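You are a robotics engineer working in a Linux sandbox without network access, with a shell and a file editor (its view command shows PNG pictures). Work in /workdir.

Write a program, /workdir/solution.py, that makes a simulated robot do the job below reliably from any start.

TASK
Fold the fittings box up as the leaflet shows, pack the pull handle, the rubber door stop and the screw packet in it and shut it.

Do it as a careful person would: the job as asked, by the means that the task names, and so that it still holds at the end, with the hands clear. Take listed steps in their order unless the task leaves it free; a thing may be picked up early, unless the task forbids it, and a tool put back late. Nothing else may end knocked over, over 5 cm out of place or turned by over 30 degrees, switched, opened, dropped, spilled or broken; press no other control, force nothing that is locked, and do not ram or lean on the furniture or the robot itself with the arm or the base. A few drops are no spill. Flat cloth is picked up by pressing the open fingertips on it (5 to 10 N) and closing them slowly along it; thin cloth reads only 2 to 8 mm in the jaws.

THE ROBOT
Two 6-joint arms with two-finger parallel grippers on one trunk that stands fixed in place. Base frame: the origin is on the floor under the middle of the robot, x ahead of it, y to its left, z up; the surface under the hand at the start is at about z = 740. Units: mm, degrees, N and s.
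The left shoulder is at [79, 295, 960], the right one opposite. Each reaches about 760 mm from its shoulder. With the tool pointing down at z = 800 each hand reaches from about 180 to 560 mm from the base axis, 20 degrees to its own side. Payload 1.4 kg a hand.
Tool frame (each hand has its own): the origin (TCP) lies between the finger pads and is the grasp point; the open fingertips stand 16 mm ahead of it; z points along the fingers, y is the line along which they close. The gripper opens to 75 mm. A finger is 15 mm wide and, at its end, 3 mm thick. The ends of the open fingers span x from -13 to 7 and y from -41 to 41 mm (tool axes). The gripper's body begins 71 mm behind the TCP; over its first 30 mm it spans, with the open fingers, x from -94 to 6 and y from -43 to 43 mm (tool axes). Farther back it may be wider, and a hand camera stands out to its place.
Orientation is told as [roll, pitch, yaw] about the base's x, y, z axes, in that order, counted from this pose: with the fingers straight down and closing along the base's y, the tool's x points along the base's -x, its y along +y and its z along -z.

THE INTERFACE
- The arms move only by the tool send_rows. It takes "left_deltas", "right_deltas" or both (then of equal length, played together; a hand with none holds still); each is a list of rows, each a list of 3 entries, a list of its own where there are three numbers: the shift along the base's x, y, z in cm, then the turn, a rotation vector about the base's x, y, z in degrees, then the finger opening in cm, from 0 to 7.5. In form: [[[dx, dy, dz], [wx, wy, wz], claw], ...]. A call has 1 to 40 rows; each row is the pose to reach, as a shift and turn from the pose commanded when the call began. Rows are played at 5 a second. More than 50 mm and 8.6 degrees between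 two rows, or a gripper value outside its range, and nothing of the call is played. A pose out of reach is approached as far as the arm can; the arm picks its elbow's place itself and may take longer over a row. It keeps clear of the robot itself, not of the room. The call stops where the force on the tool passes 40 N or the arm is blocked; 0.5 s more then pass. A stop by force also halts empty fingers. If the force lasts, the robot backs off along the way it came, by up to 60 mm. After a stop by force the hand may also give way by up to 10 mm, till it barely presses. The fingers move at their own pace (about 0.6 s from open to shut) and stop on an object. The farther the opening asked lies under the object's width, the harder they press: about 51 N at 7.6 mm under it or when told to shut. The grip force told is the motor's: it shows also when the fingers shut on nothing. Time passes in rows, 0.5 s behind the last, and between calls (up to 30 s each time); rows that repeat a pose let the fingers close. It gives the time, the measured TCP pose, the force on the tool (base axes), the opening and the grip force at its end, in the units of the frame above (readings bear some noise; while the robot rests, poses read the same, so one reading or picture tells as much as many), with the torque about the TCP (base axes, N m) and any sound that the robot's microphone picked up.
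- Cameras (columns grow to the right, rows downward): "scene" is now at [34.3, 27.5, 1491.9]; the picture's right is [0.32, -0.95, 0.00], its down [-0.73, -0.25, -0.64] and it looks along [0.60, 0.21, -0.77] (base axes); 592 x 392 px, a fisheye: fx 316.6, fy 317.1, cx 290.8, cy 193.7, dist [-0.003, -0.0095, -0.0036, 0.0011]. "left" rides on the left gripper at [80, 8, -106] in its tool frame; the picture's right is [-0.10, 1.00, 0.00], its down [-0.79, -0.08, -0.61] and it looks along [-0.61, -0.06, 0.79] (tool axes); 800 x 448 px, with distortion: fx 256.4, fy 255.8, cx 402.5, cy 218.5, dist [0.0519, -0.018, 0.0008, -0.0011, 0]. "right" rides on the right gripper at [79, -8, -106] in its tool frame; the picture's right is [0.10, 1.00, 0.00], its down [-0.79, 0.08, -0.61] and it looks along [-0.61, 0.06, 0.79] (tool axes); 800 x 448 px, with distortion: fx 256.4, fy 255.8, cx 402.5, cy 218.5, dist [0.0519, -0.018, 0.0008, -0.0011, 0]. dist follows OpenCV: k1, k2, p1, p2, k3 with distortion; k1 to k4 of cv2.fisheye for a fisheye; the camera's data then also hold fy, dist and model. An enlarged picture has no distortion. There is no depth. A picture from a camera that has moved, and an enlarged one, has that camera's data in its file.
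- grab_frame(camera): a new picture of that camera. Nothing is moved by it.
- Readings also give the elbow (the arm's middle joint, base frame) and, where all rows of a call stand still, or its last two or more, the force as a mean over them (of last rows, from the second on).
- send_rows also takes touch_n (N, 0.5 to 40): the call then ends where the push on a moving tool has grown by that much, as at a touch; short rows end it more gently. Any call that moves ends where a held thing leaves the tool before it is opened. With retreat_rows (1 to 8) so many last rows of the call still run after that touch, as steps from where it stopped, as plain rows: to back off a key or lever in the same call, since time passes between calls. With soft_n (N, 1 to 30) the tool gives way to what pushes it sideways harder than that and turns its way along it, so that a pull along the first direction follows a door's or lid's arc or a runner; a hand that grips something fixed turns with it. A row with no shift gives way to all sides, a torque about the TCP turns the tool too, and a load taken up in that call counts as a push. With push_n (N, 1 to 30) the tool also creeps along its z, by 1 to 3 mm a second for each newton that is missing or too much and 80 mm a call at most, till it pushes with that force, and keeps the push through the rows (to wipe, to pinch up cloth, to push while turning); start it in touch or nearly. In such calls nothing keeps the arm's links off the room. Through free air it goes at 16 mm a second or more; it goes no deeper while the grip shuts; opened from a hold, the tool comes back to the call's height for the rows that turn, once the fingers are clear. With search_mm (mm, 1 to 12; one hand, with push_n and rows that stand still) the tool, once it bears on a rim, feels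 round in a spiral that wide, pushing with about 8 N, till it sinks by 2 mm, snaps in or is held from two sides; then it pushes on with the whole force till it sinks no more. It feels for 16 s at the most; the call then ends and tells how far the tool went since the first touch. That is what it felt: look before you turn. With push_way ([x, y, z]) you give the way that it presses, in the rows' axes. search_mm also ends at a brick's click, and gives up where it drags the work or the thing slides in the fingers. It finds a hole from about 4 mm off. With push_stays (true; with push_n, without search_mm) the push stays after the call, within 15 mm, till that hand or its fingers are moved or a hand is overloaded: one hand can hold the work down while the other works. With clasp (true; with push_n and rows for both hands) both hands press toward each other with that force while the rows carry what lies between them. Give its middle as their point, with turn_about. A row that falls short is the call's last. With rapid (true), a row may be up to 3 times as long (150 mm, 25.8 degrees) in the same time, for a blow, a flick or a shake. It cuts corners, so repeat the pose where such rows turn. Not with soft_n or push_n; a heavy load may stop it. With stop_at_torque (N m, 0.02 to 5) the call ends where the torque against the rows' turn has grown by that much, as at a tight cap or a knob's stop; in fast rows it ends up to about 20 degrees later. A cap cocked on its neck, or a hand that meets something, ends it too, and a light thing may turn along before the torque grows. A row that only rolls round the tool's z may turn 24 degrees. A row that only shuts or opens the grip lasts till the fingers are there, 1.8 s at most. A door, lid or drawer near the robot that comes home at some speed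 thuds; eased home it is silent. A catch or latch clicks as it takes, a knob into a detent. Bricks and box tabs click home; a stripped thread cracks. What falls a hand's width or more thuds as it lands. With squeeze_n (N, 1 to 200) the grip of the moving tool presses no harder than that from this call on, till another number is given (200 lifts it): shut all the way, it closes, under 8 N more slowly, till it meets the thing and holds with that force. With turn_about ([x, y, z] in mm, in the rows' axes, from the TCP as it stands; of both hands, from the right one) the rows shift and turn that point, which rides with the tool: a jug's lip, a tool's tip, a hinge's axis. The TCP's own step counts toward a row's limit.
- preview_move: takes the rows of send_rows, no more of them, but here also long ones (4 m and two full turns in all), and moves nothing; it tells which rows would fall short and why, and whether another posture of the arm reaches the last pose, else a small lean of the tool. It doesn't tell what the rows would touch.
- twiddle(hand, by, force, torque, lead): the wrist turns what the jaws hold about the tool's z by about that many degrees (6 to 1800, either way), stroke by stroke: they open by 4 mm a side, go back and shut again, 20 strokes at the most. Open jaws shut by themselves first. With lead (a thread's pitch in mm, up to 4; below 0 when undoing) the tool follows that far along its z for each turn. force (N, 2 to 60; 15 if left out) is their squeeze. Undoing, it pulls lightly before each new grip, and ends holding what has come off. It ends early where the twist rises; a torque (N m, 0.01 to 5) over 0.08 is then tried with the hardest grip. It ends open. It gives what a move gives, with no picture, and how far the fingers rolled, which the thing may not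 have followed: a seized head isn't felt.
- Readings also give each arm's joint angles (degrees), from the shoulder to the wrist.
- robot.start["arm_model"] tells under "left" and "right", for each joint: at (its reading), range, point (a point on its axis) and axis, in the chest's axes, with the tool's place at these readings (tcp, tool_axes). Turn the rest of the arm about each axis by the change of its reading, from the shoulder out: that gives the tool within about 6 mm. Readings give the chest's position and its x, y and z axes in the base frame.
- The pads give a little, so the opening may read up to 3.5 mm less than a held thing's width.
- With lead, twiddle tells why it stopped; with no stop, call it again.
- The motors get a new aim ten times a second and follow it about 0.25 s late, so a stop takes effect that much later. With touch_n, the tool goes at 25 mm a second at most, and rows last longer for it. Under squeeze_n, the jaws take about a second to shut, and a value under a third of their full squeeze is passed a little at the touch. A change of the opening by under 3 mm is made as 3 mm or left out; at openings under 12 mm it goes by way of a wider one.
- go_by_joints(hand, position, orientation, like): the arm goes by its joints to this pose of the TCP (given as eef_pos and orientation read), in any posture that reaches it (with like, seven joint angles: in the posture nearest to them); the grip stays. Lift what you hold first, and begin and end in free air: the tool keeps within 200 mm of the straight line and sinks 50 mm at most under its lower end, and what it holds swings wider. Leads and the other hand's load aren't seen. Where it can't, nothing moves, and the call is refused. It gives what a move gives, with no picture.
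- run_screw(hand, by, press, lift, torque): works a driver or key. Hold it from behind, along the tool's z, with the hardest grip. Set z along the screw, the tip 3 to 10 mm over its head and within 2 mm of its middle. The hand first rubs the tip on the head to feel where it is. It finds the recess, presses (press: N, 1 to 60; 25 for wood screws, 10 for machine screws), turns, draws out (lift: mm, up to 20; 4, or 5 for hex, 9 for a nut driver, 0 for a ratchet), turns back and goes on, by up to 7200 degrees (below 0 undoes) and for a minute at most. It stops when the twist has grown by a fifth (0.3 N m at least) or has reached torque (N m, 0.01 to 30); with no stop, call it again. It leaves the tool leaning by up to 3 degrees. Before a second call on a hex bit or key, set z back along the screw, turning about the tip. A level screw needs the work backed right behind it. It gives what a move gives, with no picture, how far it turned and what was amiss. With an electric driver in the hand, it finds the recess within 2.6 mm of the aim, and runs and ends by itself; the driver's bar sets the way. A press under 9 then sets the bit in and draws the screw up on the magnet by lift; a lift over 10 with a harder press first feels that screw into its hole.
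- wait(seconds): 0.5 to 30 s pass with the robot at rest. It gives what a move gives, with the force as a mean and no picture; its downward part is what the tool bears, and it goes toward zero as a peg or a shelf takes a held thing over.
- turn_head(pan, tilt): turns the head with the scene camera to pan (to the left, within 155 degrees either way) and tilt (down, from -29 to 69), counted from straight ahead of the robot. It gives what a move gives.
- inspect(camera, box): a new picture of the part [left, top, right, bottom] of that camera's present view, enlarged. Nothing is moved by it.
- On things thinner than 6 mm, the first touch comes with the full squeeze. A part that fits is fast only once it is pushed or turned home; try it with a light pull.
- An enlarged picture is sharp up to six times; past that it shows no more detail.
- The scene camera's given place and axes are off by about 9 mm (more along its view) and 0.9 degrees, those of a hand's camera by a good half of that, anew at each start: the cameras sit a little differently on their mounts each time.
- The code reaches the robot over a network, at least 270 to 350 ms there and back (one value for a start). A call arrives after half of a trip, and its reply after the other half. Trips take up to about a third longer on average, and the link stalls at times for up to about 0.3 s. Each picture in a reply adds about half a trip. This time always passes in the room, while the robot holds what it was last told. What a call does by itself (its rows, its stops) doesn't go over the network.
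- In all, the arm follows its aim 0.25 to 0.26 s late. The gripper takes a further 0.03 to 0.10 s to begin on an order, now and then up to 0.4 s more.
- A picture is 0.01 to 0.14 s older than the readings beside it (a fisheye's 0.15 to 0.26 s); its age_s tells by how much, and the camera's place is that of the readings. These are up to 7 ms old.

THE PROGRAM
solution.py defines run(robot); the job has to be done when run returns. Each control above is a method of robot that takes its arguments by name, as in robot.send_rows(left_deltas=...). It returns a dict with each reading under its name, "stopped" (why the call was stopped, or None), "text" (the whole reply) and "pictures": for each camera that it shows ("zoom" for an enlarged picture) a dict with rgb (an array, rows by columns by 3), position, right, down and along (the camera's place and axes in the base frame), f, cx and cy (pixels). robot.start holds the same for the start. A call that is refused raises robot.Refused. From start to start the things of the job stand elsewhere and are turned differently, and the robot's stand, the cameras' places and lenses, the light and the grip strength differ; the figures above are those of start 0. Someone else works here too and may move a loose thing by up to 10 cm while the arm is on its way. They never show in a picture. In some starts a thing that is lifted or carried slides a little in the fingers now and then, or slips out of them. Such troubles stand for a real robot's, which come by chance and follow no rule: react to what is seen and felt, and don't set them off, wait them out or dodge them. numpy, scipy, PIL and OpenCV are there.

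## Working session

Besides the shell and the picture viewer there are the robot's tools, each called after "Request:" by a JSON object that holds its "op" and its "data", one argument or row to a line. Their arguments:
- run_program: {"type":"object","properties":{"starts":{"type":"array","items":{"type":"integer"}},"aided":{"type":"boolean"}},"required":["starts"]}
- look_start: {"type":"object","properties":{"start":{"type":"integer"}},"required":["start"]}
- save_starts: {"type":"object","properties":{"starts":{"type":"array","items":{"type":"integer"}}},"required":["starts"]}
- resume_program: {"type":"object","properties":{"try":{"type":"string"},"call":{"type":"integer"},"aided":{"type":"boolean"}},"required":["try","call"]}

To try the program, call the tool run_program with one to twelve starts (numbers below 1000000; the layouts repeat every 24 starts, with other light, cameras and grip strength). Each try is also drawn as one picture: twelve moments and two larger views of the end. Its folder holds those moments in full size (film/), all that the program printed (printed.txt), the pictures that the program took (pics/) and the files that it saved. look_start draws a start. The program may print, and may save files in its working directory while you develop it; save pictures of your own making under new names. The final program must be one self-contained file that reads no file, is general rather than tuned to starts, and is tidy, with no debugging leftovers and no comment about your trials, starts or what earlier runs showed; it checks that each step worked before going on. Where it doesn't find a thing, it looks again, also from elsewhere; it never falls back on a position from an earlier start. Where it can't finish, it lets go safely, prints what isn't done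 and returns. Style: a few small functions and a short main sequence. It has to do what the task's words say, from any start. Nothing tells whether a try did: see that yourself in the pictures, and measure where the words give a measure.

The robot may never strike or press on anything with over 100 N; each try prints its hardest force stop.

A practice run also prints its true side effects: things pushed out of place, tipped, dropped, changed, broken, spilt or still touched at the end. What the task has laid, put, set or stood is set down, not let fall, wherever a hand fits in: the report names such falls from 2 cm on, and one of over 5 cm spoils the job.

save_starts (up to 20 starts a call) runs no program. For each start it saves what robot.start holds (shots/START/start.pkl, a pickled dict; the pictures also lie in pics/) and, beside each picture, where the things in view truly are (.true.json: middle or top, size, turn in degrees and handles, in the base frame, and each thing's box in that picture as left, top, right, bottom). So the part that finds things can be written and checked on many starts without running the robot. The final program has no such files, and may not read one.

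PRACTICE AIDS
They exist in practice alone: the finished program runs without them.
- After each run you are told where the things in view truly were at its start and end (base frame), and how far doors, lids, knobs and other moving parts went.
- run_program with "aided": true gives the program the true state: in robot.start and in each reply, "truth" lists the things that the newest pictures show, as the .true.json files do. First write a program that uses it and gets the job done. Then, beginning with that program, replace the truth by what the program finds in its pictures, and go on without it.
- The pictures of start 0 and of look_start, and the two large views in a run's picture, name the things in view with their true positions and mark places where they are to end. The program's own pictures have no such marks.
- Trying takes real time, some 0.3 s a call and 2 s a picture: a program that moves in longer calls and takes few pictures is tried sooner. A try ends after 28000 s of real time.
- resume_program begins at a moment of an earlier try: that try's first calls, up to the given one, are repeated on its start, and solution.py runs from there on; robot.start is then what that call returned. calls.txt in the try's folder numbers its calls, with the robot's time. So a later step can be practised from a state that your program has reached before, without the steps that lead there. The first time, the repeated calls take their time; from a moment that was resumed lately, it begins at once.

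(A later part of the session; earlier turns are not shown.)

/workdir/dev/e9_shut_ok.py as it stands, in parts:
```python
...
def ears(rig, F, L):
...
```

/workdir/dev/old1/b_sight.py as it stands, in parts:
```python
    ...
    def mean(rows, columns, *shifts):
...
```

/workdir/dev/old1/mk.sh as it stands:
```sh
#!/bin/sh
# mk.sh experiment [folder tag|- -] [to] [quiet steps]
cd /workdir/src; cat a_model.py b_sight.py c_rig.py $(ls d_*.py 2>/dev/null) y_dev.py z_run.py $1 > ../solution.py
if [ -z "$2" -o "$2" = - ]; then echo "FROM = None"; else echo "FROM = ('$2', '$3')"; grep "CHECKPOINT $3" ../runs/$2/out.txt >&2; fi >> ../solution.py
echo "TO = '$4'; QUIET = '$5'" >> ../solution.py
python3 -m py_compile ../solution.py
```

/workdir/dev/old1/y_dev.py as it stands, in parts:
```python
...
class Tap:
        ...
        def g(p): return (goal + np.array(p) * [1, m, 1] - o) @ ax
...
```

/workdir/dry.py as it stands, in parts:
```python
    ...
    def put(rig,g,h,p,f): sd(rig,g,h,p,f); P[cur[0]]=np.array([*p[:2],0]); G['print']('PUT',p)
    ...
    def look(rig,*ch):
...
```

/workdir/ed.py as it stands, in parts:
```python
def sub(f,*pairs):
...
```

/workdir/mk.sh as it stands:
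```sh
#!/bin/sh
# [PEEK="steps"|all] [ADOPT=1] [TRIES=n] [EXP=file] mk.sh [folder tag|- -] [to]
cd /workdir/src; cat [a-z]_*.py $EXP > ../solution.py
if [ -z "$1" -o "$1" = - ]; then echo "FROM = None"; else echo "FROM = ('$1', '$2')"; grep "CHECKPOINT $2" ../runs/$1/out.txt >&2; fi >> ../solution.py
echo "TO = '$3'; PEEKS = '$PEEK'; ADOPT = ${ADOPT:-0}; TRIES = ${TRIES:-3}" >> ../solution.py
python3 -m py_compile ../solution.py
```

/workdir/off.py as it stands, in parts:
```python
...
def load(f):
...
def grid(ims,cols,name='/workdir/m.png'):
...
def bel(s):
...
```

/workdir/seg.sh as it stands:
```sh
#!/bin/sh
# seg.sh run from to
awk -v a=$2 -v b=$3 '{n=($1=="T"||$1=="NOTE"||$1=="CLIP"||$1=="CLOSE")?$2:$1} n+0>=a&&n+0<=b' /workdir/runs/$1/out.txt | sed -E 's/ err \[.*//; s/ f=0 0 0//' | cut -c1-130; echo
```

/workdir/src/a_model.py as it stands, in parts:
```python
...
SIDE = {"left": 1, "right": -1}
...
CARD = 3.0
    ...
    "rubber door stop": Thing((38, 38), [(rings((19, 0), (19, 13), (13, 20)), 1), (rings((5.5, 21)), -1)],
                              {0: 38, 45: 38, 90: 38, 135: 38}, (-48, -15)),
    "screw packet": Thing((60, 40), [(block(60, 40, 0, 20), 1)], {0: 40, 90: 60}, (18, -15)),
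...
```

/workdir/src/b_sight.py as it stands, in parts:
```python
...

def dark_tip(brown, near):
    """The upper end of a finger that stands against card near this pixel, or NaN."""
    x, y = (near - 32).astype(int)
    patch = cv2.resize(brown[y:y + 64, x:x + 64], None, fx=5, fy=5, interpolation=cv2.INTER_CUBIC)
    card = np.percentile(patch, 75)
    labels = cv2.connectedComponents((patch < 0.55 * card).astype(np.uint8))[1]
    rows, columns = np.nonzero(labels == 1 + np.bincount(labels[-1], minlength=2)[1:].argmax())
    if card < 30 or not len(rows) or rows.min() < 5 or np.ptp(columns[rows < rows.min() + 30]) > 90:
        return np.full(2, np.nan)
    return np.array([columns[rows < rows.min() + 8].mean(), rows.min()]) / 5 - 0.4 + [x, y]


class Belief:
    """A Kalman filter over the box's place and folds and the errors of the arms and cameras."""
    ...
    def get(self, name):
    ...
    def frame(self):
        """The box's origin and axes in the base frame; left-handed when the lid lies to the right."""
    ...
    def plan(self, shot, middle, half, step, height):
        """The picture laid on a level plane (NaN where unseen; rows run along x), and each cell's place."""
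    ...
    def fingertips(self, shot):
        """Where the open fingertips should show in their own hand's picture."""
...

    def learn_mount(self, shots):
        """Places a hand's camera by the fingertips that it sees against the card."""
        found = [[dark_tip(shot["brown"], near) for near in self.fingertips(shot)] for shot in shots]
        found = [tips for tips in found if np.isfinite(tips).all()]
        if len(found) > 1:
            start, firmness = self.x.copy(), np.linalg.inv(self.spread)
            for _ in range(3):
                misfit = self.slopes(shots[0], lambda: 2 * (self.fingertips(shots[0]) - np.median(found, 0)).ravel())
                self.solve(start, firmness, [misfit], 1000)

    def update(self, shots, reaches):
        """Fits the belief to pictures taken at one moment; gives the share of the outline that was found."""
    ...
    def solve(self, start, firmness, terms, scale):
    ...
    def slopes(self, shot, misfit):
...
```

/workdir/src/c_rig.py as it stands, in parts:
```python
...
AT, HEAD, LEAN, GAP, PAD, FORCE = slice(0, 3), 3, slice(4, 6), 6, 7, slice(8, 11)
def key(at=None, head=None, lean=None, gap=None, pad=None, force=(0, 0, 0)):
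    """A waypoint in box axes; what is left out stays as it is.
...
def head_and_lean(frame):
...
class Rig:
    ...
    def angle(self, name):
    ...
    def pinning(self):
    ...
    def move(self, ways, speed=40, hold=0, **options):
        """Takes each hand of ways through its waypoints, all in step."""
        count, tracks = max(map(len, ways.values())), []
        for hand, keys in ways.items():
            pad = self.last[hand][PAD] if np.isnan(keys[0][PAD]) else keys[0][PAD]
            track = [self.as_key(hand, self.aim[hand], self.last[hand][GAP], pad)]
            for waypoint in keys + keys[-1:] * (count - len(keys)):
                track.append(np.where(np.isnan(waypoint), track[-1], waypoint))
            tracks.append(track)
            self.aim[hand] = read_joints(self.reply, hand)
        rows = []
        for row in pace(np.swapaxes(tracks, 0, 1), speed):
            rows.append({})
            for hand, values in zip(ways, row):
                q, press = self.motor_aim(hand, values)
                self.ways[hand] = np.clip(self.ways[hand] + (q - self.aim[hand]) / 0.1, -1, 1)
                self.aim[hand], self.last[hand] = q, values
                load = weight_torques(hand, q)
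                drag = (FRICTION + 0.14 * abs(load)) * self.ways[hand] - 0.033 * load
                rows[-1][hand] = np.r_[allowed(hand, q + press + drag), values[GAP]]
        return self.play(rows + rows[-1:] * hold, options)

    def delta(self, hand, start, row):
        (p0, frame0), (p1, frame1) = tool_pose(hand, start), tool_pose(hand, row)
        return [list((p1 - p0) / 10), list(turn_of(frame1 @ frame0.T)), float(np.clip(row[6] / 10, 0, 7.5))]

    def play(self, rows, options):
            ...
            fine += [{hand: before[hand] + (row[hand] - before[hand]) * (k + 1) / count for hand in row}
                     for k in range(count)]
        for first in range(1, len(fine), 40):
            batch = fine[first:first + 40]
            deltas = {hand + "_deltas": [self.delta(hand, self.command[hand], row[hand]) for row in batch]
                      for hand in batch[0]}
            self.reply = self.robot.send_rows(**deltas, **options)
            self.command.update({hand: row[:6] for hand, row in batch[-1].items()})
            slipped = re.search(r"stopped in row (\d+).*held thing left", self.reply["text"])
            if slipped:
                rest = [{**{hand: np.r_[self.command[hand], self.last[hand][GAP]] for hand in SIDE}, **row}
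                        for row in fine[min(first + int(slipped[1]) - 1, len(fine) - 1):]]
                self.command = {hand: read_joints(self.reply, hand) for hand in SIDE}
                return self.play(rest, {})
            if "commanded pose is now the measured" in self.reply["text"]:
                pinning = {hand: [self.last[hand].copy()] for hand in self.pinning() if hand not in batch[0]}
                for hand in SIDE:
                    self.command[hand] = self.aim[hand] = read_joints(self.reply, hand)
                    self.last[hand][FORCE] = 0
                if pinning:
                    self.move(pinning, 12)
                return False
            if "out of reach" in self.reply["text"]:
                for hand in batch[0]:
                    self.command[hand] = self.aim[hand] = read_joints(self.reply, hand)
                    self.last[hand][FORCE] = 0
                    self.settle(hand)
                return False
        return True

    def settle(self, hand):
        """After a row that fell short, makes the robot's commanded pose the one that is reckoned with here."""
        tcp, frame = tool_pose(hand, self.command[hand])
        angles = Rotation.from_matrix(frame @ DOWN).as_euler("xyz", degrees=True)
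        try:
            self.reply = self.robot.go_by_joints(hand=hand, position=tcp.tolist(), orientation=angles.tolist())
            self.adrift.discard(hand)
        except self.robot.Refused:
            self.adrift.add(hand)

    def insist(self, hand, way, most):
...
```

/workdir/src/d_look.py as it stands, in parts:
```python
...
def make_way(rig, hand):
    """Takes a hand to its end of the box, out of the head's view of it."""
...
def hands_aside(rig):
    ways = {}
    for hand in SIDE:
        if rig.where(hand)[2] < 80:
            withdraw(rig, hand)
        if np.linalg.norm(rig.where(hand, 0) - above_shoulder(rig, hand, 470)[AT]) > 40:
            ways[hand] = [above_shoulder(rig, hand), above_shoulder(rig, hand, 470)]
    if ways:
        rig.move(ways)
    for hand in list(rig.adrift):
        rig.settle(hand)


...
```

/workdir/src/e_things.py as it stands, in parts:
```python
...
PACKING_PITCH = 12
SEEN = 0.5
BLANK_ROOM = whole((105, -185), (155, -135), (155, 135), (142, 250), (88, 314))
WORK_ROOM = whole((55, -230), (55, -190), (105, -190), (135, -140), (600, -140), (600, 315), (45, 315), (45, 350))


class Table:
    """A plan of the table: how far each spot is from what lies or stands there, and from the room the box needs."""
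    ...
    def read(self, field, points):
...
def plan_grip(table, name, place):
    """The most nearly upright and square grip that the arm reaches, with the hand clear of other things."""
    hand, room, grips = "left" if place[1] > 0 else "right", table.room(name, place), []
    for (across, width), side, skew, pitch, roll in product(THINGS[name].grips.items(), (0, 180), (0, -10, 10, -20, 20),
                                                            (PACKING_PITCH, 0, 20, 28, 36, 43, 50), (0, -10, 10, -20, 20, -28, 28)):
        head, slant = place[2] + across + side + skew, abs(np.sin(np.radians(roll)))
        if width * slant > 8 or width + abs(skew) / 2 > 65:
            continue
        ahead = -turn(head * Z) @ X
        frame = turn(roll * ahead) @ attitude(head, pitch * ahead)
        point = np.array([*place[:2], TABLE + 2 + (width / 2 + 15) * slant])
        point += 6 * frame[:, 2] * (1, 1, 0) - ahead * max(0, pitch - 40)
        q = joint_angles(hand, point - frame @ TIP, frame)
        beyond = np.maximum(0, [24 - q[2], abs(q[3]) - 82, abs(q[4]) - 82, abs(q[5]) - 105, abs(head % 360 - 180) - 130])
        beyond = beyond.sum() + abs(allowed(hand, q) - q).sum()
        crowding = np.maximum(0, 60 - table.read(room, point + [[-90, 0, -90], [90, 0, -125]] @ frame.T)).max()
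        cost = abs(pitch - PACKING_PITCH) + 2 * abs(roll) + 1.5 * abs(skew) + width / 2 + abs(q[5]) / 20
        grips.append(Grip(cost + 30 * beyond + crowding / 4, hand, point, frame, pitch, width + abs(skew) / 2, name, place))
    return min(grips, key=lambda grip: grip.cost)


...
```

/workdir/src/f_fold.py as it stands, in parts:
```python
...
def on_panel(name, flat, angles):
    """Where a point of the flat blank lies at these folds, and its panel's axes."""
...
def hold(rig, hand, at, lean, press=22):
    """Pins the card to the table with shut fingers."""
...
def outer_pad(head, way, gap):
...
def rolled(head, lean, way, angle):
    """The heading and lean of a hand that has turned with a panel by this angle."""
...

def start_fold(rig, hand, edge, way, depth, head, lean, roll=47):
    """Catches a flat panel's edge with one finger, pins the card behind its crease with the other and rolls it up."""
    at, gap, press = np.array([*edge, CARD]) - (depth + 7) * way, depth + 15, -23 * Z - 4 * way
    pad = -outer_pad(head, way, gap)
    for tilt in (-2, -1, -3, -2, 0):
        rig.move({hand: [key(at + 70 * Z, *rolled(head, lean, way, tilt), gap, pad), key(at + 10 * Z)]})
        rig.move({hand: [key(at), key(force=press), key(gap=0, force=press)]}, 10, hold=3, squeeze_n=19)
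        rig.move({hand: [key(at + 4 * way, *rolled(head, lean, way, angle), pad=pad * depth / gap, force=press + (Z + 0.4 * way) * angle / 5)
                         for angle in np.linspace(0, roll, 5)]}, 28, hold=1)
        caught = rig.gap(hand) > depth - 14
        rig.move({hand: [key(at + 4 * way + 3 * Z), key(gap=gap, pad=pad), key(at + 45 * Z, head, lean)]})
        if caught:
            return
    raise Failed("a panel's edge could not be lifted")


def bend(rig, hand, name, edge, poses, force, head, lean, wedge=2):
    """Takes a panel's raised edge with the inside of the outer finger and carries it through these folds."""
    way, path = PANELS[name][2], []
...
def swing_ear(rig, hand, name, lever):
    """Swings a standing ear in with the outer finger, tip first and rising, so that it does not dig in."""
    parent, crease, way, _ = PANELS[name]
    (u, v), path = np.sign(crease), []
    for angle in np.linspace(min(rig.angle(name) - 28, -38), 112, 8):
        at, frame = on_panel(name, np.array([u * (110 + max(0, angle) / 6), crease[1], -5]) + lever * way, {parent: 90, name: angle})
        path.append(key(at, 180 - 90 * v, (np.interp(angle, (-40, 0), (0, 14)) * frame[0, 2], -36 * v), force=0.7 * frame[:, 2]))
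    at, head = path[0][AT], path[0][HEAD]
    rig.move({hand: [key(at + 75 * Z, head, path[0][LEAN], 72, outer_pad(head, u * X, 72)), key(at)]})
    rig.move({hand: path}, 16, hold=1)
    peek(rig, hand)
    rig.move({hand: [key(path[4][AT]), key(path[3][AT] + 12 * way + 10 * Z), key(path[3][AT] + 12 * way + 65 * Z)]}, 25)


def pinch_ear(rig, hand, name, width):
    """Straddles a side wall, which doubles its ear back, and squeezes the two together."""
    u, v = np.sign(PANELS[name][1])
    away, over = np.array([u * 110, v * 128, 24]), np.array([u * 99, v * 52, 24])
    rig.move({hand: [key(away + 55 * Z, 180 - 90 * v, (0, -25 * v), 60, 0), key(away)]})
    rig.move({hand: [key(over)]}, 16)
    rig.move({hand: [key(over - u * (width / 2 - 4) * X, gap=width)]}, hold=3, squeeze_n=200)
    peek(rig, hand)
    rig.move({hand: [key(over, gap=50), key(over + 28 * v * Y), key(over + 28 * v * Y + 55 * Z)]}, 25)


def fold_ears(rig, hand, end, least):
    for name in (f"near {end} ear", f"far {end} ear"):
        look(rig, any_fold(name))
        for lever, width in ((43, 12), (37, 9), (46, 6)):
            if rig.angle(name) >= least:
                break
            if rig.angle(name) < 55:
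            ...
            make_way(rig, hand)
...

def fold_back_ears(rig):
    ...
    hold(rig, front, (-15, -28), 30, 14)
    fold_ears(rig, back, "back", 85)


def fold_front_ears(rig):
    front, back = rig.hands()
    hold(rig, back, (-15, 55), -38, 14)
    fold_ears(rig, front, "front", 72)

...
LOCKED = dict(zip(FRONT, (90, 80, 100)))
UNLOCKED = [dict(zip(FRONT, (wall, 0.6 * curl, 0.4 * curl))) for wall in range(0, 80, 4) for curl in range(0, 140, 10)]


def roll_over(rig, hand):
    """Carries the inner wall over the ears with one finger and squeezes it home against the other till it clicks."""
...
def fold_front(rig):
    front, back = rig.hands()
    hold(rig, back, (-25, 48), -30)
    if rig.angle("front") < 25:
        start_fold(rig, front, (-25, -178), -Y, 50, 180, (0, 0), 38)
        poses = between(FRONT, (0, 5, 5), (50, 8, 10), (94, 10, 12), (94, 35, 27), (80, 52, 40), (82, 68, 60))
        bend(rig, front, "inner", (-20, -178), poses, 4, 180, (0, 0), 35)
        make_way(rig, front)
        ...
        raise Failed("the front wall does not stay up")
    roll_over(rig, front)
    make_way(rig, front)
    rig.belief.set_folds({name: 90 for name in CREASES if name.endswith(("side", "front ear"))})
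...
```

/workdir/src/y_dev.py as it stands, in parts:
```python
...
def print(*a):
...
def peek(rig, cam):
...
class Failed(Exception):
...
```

View /workdir/m.png

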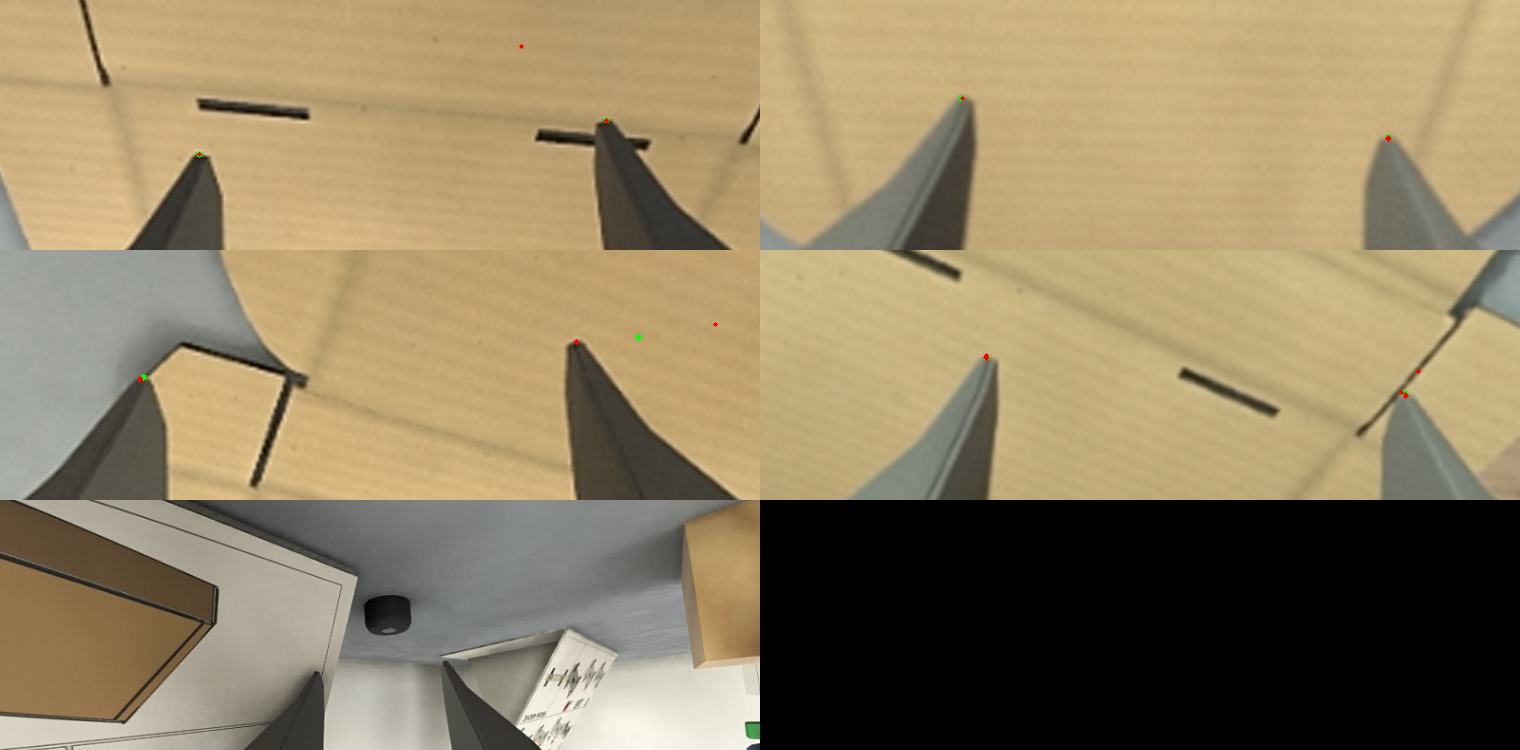

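```bash
cd /workdir && cat > /tmp/e.py <<'EOF'
from ed import *
put('b','''    def learn_mount(self, shots):
        """Places a hand's camera by its fingertips, which are brown in none of its pictures of the card."""
        brown = np.max([shot["brown"] for shot in shots], 0)
        found = np.array([dark_tip(brown, near) for near in self.fingertips(shots[0])])
        start, firmness = self.x.copy(), np.linalg.inv(self.spread)
        for _ in range(3):
            self.solve(start, firmness, [self.slopes(shots[0], lambda: 2 * (self.fingertips(shots[0]) - found).ravel())], 1000)
''')
put('b','''def dark_tip(brown, near):
    """The upper end of a finger that stands against card near this pixel."""
    x, y = (near - 45).astype(int)
    patch = cv2.resize(brown[y:y + 90, x:x + 90], None, fx=5, fy=5, interpolation=cv2.INTER_CUBIC)
    labels = cv2.connectedComponents((patch < 0.55 * np.percentile(patch, 80)).astype(np.uint8))[1]
    rows, columns = np.nonzero(labels == 1 + np.bincount(labels[-1], minlength=2)[1:].argmax())
    if not len(rows) or rows.min() < 5 or np.ptp(columns[rows < rows.min() + 30]) > 90:
        raise Failed("a hand's camera does not see its fingertips against the card")
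    return np.array([columns[rows < rows.min() + 8].mean(), rows.min()]) / 5 - 0.4 + [x, y]
''')
sub('c','''            slipped = re.search''','''            if self.reply["stopped"]:
                self.adrift.update(SIDE)
            slipped = re.search''','''        """After a row that fell short, makes the robot's commanded pose the one that is reckoned with here."""
''','''        """After a call that was cut short, makes the robot's commanded pose the one that is reckoned with here."""
        if hand not in self.adrift:
            return
''','''            self.adrift.add(hand)
''','''            pass
''','''                    self.settle(hand)
''','''                    self.adrift.add(hand)
''','''        return self.play(rows + rows[-1:] * hold, options)
''','''        self.play(rows + rows[-1:] * hold, options)
        for hand in self.adrift & set(ways) - set(self.pinning()):
            if self.last[hand][AT][2] > 44:
                self.settle(hand)
''','''        if hand not in self.adrift:
            return
''','','return False','return','''        return True
''','')
sub('d','''    for hand in list(rig.adrift):
        rig.settle(hand)
''','')
put('f','''def start_fold(rig, hand, edge, way, depth, head, lean, roll=47):
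    """Catches a flat panel's edge with one finger, pins the card behind its crease with the other and rolls it up."""
    at, gap, press = np.array([*edge, CARD]) - (depth + 7) * way, depth + 15, -23 * Z - 4 * way
    pad = -outer_pad(head, way, gap)
    rolling = [key(at + 4 * way, *rolled(head, lean, way, angle), depth - 12 if angle > 25 else 0, pad * depth / gap,
                   press + (Z + 0.4 * way) * angle / 5) for angle in (0, 12, 24, 33, roll)]
    for tilt in (-2, -1, -3, -2, 0):
        rig.move({hand: [key(at + 70 * Z, *rolled(head, lean, way, tilt), gap, pad), key(at + 10 * Z)]})
        rig.move({hand: [key(at), key(force=press), key(gap=0, force=press)]}, 10, hold=3, squeeze_n=19)
        rig.move({hand: rolling[:3]}, 28, hold=2)
        caught = rig.gap(hand) > depth - 16
        if caught:
            rig.move({hand: rolling[3:]}, 28, hold=1)
        rig.move({hand: [key(at + 4 * way + 3 * Z), key(gap=gap, pad=pad), key(at + 45 * Z, head, lean)]})
        if caught:
            return
    raise Failed("a panel's edge could not be lifted")
''')
sub('f','np.array([u * (110 + max(0, angle) / 6), crease[1], -5]) + lever * way, {parent: 90, name: angle})',
'np.array([u * (112 + max(0, angle) / 25), crease[1], -5]) + lever * way,\n                             {parent: 74 if angle > 0 else 90, name: angle})',
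'def fold_ears(rig, hand, end, least):','def fold_ears(rig, hand, end, width, least):',
'for lever, width in ((43, 12), (37, 9), (46, 6)):','for lever, share in ((43, 1), (37, 0.8), (46, 0.6)):',
'pinch_ear(rig, hand, name, width)\n            make','pinch_ear(rig, hand, name, width * share)\n            make',
'"back", 85)','"back", width=12, least=85)','"front", 72)','"front", width=31, least=64)',
'''def fold_front_ears(rig):
''','''def fold_front_ears(rig):
    """These ears are left to spring out a little, so that they lie against the front wall when it comes up."""
''','0.6 * curl, 0.4 * curl','0.7 * curl, 0.3 * curl',
'(0, 5, 5), (50, 8, 10), (94, 10, 12), (94, 35, 27), (80, 52, 40), (82, 68, 60))','(0, 5, 5), (45, 10, 15), (84, 14, 18))',
'poses, 4, 180','poses, 1.5, 180','hold(rig, back, (-25, 48), -30)','hold(rig, back, (-20, 55), -42)',
'''    roll_over(rig, front)
''','''    crease_top(rig, front)
    make_way(rig, front)
    look(rig, UNLOCKED)
    roll_over(rig, front)
''','''def roll_over(rig, hand):''','''def along_top(wall, top, depth=58, gap=None):
    """Fingers that reach so far down over the inner wall and the wall's top, at these folds."""
    at, _ = on_panel("top", [-18, depth - 181, CARD / 2], {"front": wall, "top": top})
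    return key(at, 180, (0, 90 - wall - top), gap, 0)


def crease_top(rig, hand):
    """Takes the inner wall and the narrow wall top together and bends them over, so that they will clear the ears."""
    wall = rig.angle("front")
    top = min(rig.angle("top") + rig.angle("inner"), 135 - wall)
    rig.move({hand: [along_top(wall, top, -25, 44)]})
    rig.move({hand: [along_top(wall, top)]}, 20)
    rig.move({hand: [key(gap=0)]}, hold=6, squeeze_n=20)
    peek(rig, hand)
    rig.move({hand: [along_top(*folds) for folds in np.linspace((wall, top), (42, 96), 5)]}, 30, hold=1)
    peek(rig, hand)
    rig.move({hand: [along_top(47, 48)]}, 30)
    rig.move({hand: [key(gap=36), along_top(47, 48, -20)]}, 25)


def roll_over(rig, hand):''')
EOF
PYTHONPATH=. python3 /tmp/e.py; cat > t8.py <<'EOF'
from off import *
for r in sorted(glob.glob(f'runs/{sys.argv[1]}*')):
    S=[load(f) for f in sorted(glob.glob(f'{r}/shots/*.pkl'))[:16]]
    for h in SIDE:
        B=Belief([0,0,0],1); shots=[s for s in S if s['name']==h]; p=B.fingertips(shots[0]); B.learn_mount(shots); print(r,h,(B.fingertips(shots[0])-p).ravel(),B.get(h+' mount'))
EOF
python3 t8.py 054; ADOPT=1 PEEK=all TRIES=2 ./mk.sh && python3 dry.py 1 | sed 's/CHECKPOINT/@/g'; cat t4.py | head -30
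```

```text
runs/054_start1 left [-5.1 -6.6  7.6 -9.1] [-0.5  2.6 11.2 -0.  -0.1  0.4]
runs/054_start1 right [ -7.2 -16.6   8.6 -14.2] [-0.4  5.7 13.9 -0.1  0.  -0.2]
runs/054_start18 left [ 1.2  3.1 -5.2  4. ] [ 1.  -1.3 -6.5  0.   0.  -0.1]
runs/054_start18 right [ 1.5 -0.1  2.2  1. ] [-0.9 -0.3  0.9  0.   0.  -0.4]
runs/054_start3 left [  4.6 -11.3  -2.6 -11.3] [-0.5  6.8 -7.4 -0.2 -0.   0.1]
runs/054_start3 right [3.3 3.  2.7 2.9] [-1.5 -1.5 -0.5  0.  -0.  -0. ]
runs/054_start5 left [-17.2  -5.3 -14.   -5.7] [ 7.6  2.4  3.3 -0.1  0.2  0. ]
runs/054_start5 right [9.9 3.8 8.  4. ] [-4.5 -1.8 -1.5  0.1 -0.1 -0.2]
1 @ calibrate 25 t=43; PICK 33 rubber door stop cost 22 pitch 12 gap 40; PUT [400. 304. 741.]; PICK 46 screw packet cost 53 pitch 43 gap 40; PUT [ 400. -352. 741.]; @ clear_table 54 t=100; @ place_box 58 t=116; @ fold_sides 79 t=186; @ fold_back_ears 98 t=251; @ fold_front_ears 117 t=315; @ fold_front 144 t=396; @ fold_wings 165 t=465; @ fold_flap 177 t=503; @ raise_back 191 t=549; PICK 200 pull handle cost 25 pitch 12 gap 40; PUT [393. -45. 744.]; PICK 213 rubber door stop cost 34 pitch 12 gap 40; PUT [ 345. -100. 744.]; PICK 226 screw packet cost 35 pitch 12 gap 40; PUT [ 411. -100. 744.]; @ pack 234 t=653; @ shut 250 t=698
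from off import *
spots=np.array(list(product(range(230,800,100),range(-550,551,100),[TABLE])))
class FR:
    def __init__(s,shot): s.belief=bel(shot); s.shoot=lambda *a:shot
ims=[]
for d in sorted(glob.glob(f'runs/{sys.argv[1]}*')):
    al=sorted(glob.glob(d+'/shots/*')); meta=[pickle.load(open(f,'rb')) for f in al]
    ks=[k for k,m in enumerate(meta) if m['args'][1:]==(340,) and m['args'][0][1]>0]
    for k in ks[:3:2]:
        shots=[load(f) for f in al[k:k+2]]; B=bel(shots[0]); T={**shots[0]['T'],**shots[1]['T']}; o=f'{d[5:]} {shots[0]["n"]}'; tb=Table(FR(load(al[k-1])))
        for name in THINGS:
            M=np.array(sum((B.search_thing(s,name,spots[spots[:,1]*sg>0]) for s,sg in zip(shots,(1,-1))),[])); M[:,0]*=[tb.trust(name,m[1:]) for m in M]
            e=np.linalg.norm(M[:,1:3]-T[name]['centre'][:2],axis=1); a=max(M[e<50].tolist()); b=max(M[e>70].tolist())
            o+=f" | {a[0]:.2f} {np.subtract(a[1:3],T[name]['centre'][:2]).round()} vs {b[0]:.2f} {np.round(b[1:3])}"
        print(o)
    for k in ks[:4]:
        if k+2<len(al) and meta[k+2]['name']!='scene':
            s=load(al[k+2]); B=bel(s); tip=B.camera(s)['tcp']
            for name in THINGS:
                if name in s['T'] and np.linalg.norm(tip[:2]-s['T'][name]['centre'][:2])<110:
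                    t=s['T'][name]; r=B.check_thing(s,name,np.array([*t['centre'][:2],t['yaw']])); print('   near',s['n'],name,round(r[0],2),r[1])
```

```bash
cd /workdir && cat > t9.py <<'EOF'
from off import *
class FR:
    def __init__(s,shot): s.belief=bel(shot); s.shoot=lambda *a:shot
ims=[]
for r in ('054_start18','054_start1'):
    s=load(f'runs/{r}/shots/027.pkl'); tb=Table(FR(s)); rgb,_=bel(s).plan(s,(420,0),640,4,0); im=np.nan_to_num(rgb).astype(np.uint8); im[tb.free]=im[tb.free]*[.7,1,.7]
    ims.append(cv2.resize(im[::-1,::-1][20:230],None,fx=2.3,fy=2.3))
ims+= [load('runs/054_start18/shots/028.pkl')['rgb'][:480], load('runs/054_start1/shots/045.pkl')['rgb'][:,30:760]]
grid(ims,2)
EOF
python3 t9.py; ./seg.sh 053_start18 30 34; ./seg.sh 054_start1 44 48;  ./seg.sh 054_start3 58 66
```

```text
30 l at=252 -317 62 o=131 33 -38 d=0 0 0 F=8 -2 -1 g=75
32 l at=283 -358 7 o=131 33 -38 d=20 -8 39 F=8 -3 -4 g=68
33 l at=283 -358 8 o=131 33 -38 d=2 0 5 F=8 -1 0 g=36
34 l at=252 -317 62 o=131 33 -38 d=1 1 2 F=-8 2 1 g=36

44 r at=163 -18 67 o=219 33 27 d=0 2 -1 F=7 2 0 g=75
46 r at=199 10 5 o=219 33 27 d=0 1 2 F=8 2 -2 g=70
47 r at=199 10 5 o=219 33 27 d=3 0 3 F=-1 -1 -2 g=40
48 r at=163 -18 67 o=219 33 27 d=-2 0 -1 F=-9 -2 2 g=40

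58 r at=214 344 62 o=185 50 4 d=0 1 -1 F=7 3 -1 g=75
60 r at=264 346 6 o=185 50 4 d=0 0 1 F=8 3 -2 g=75
61 r at=264 346 6 o=185 50 4 d=1 -1 1 F=4 2 -2 g=59
62 r at=214 344 62 o=185 50 4 d=-2 0 -3 F=-8 -2 2 g=59
63 r at=37 354 56 o=191 34 7 d=-4 0 -4 F=-1 0 -2 g=59
64 r at=37 354 1 o=191 34 7 d=4 0 6 F=2 0 -6 g=59
65 r at=37 354 1 o=191 34 7 d=1 1 2 F=3 3 -5 g=75
66 r at=37 354 85 o=191 34 7 d=2 1 0 F=0 1 3 g=75
```

View /workdir/m.png

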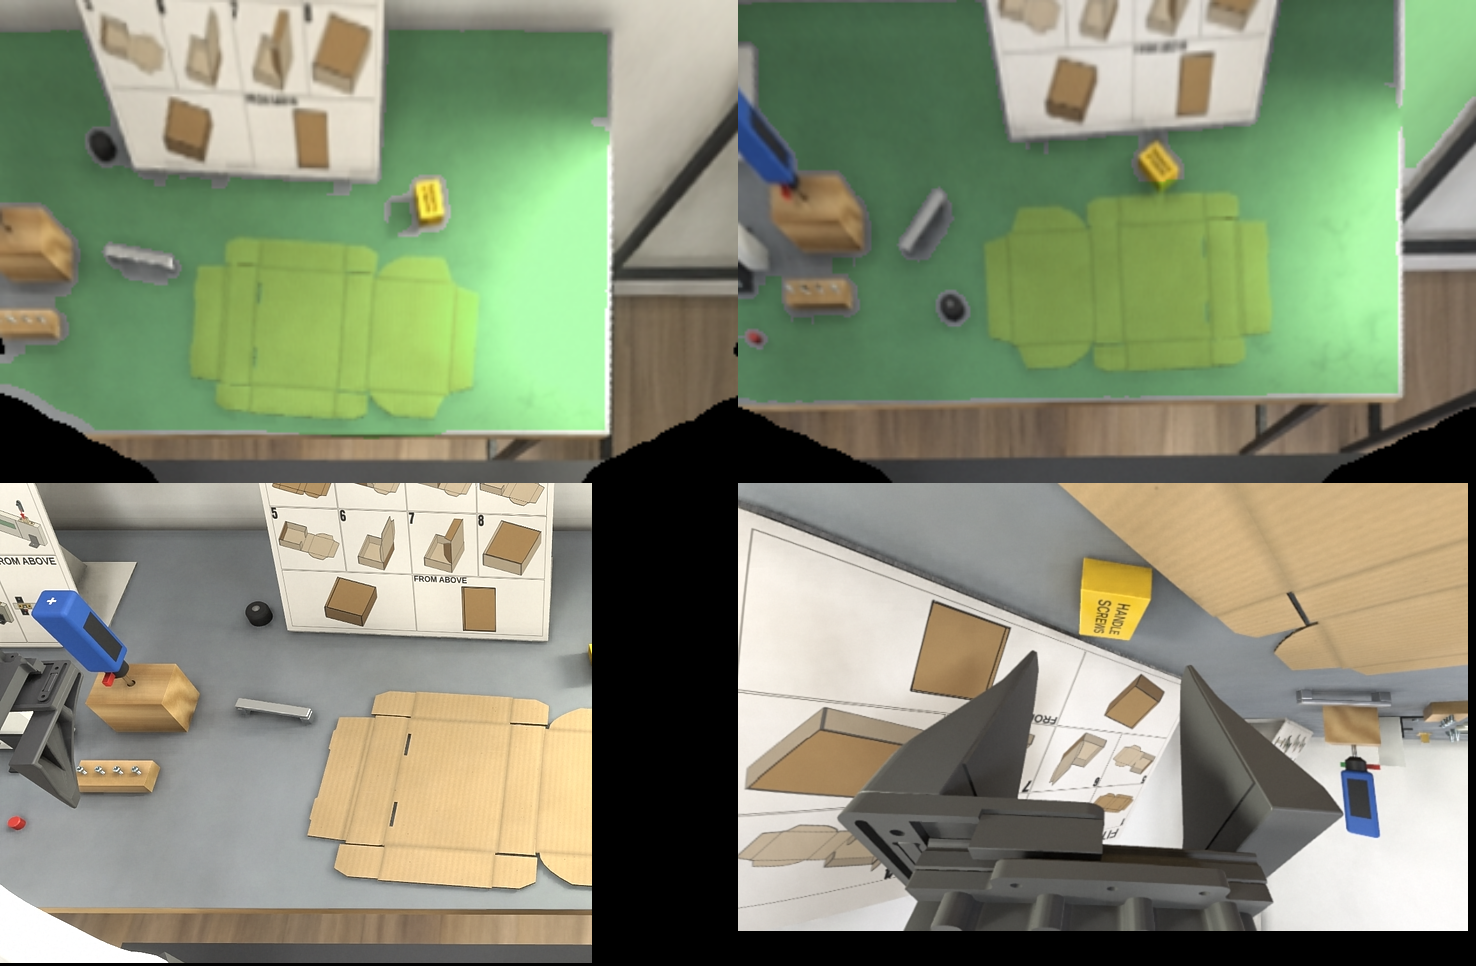

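```bash
cd /workdir && cat > /tmp/e.py <<'EOF'
from ed import *
sub('a','{0: 38, 45: 38, 90: 38, 135: 38}','dict.fromkeys(range(0, 180, 15), 38)')
sub('e','''        crowding = np.maximum(0, 60 - table.read(room, point + [[-90, 0, -90], [90, 0, -125]] @ frame.T)).max()
''','''        crowding = np.maximum(0, 1 - table.read(room, point + HAND[:, :3] @ frame.T) / HAND[:, 3]).sum()
''','crowding / 4','15 * crowding','SEEN = 0.5\n','''SEEN = 0.5
# The hand's body, camera and fingers: their places from the fingertips in tool axes, and the room they want.
HAND = np.array([[-90, 0, -90, 60], [90, 0, -125, 60], [0, -45, -35, 12], [0, 45, -35, 12]])
''')
EOF
PYTHONPATH=. python3 /tmp/e.py; cat > t9.py <<'EOF'
from off import *
class FR:
    def __init__(s,shot): s.belief=bel(shot); s.shoot=lambda *a:shot
for r,n,p in (('054_start18','rubber door stop',(714,457,0)),('054_start1','screw packet',(681,-96,36)),('054_start1','rubber door stop',(444,259,0))):
    s=load(f'runs/{r}/shots/027.pkl'); tb=Table(FR(s)); t=time.time(); g=plan_grip(tb,n,np.array(p,float)); print(g.cost,g.pitch,head_and_lean(g.frame),time.time()-t)
EOF
python3 t9.py;  ADOPT=1 PEEK=all TRIES=2 ./mk.sh
```

```text
73.39278493666244 50 (np.float64(165.00000000000003), array([ 48.3, -12.9])) 0.6131048202514648
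53.76729594001584 43 (np.float64(216.0), array([34.8, 25.3])) 0.07427430152893066
20.145185803318753 12 (np.float64(150.0), array([10.4, -6. ])) 0.6270735263824463
```

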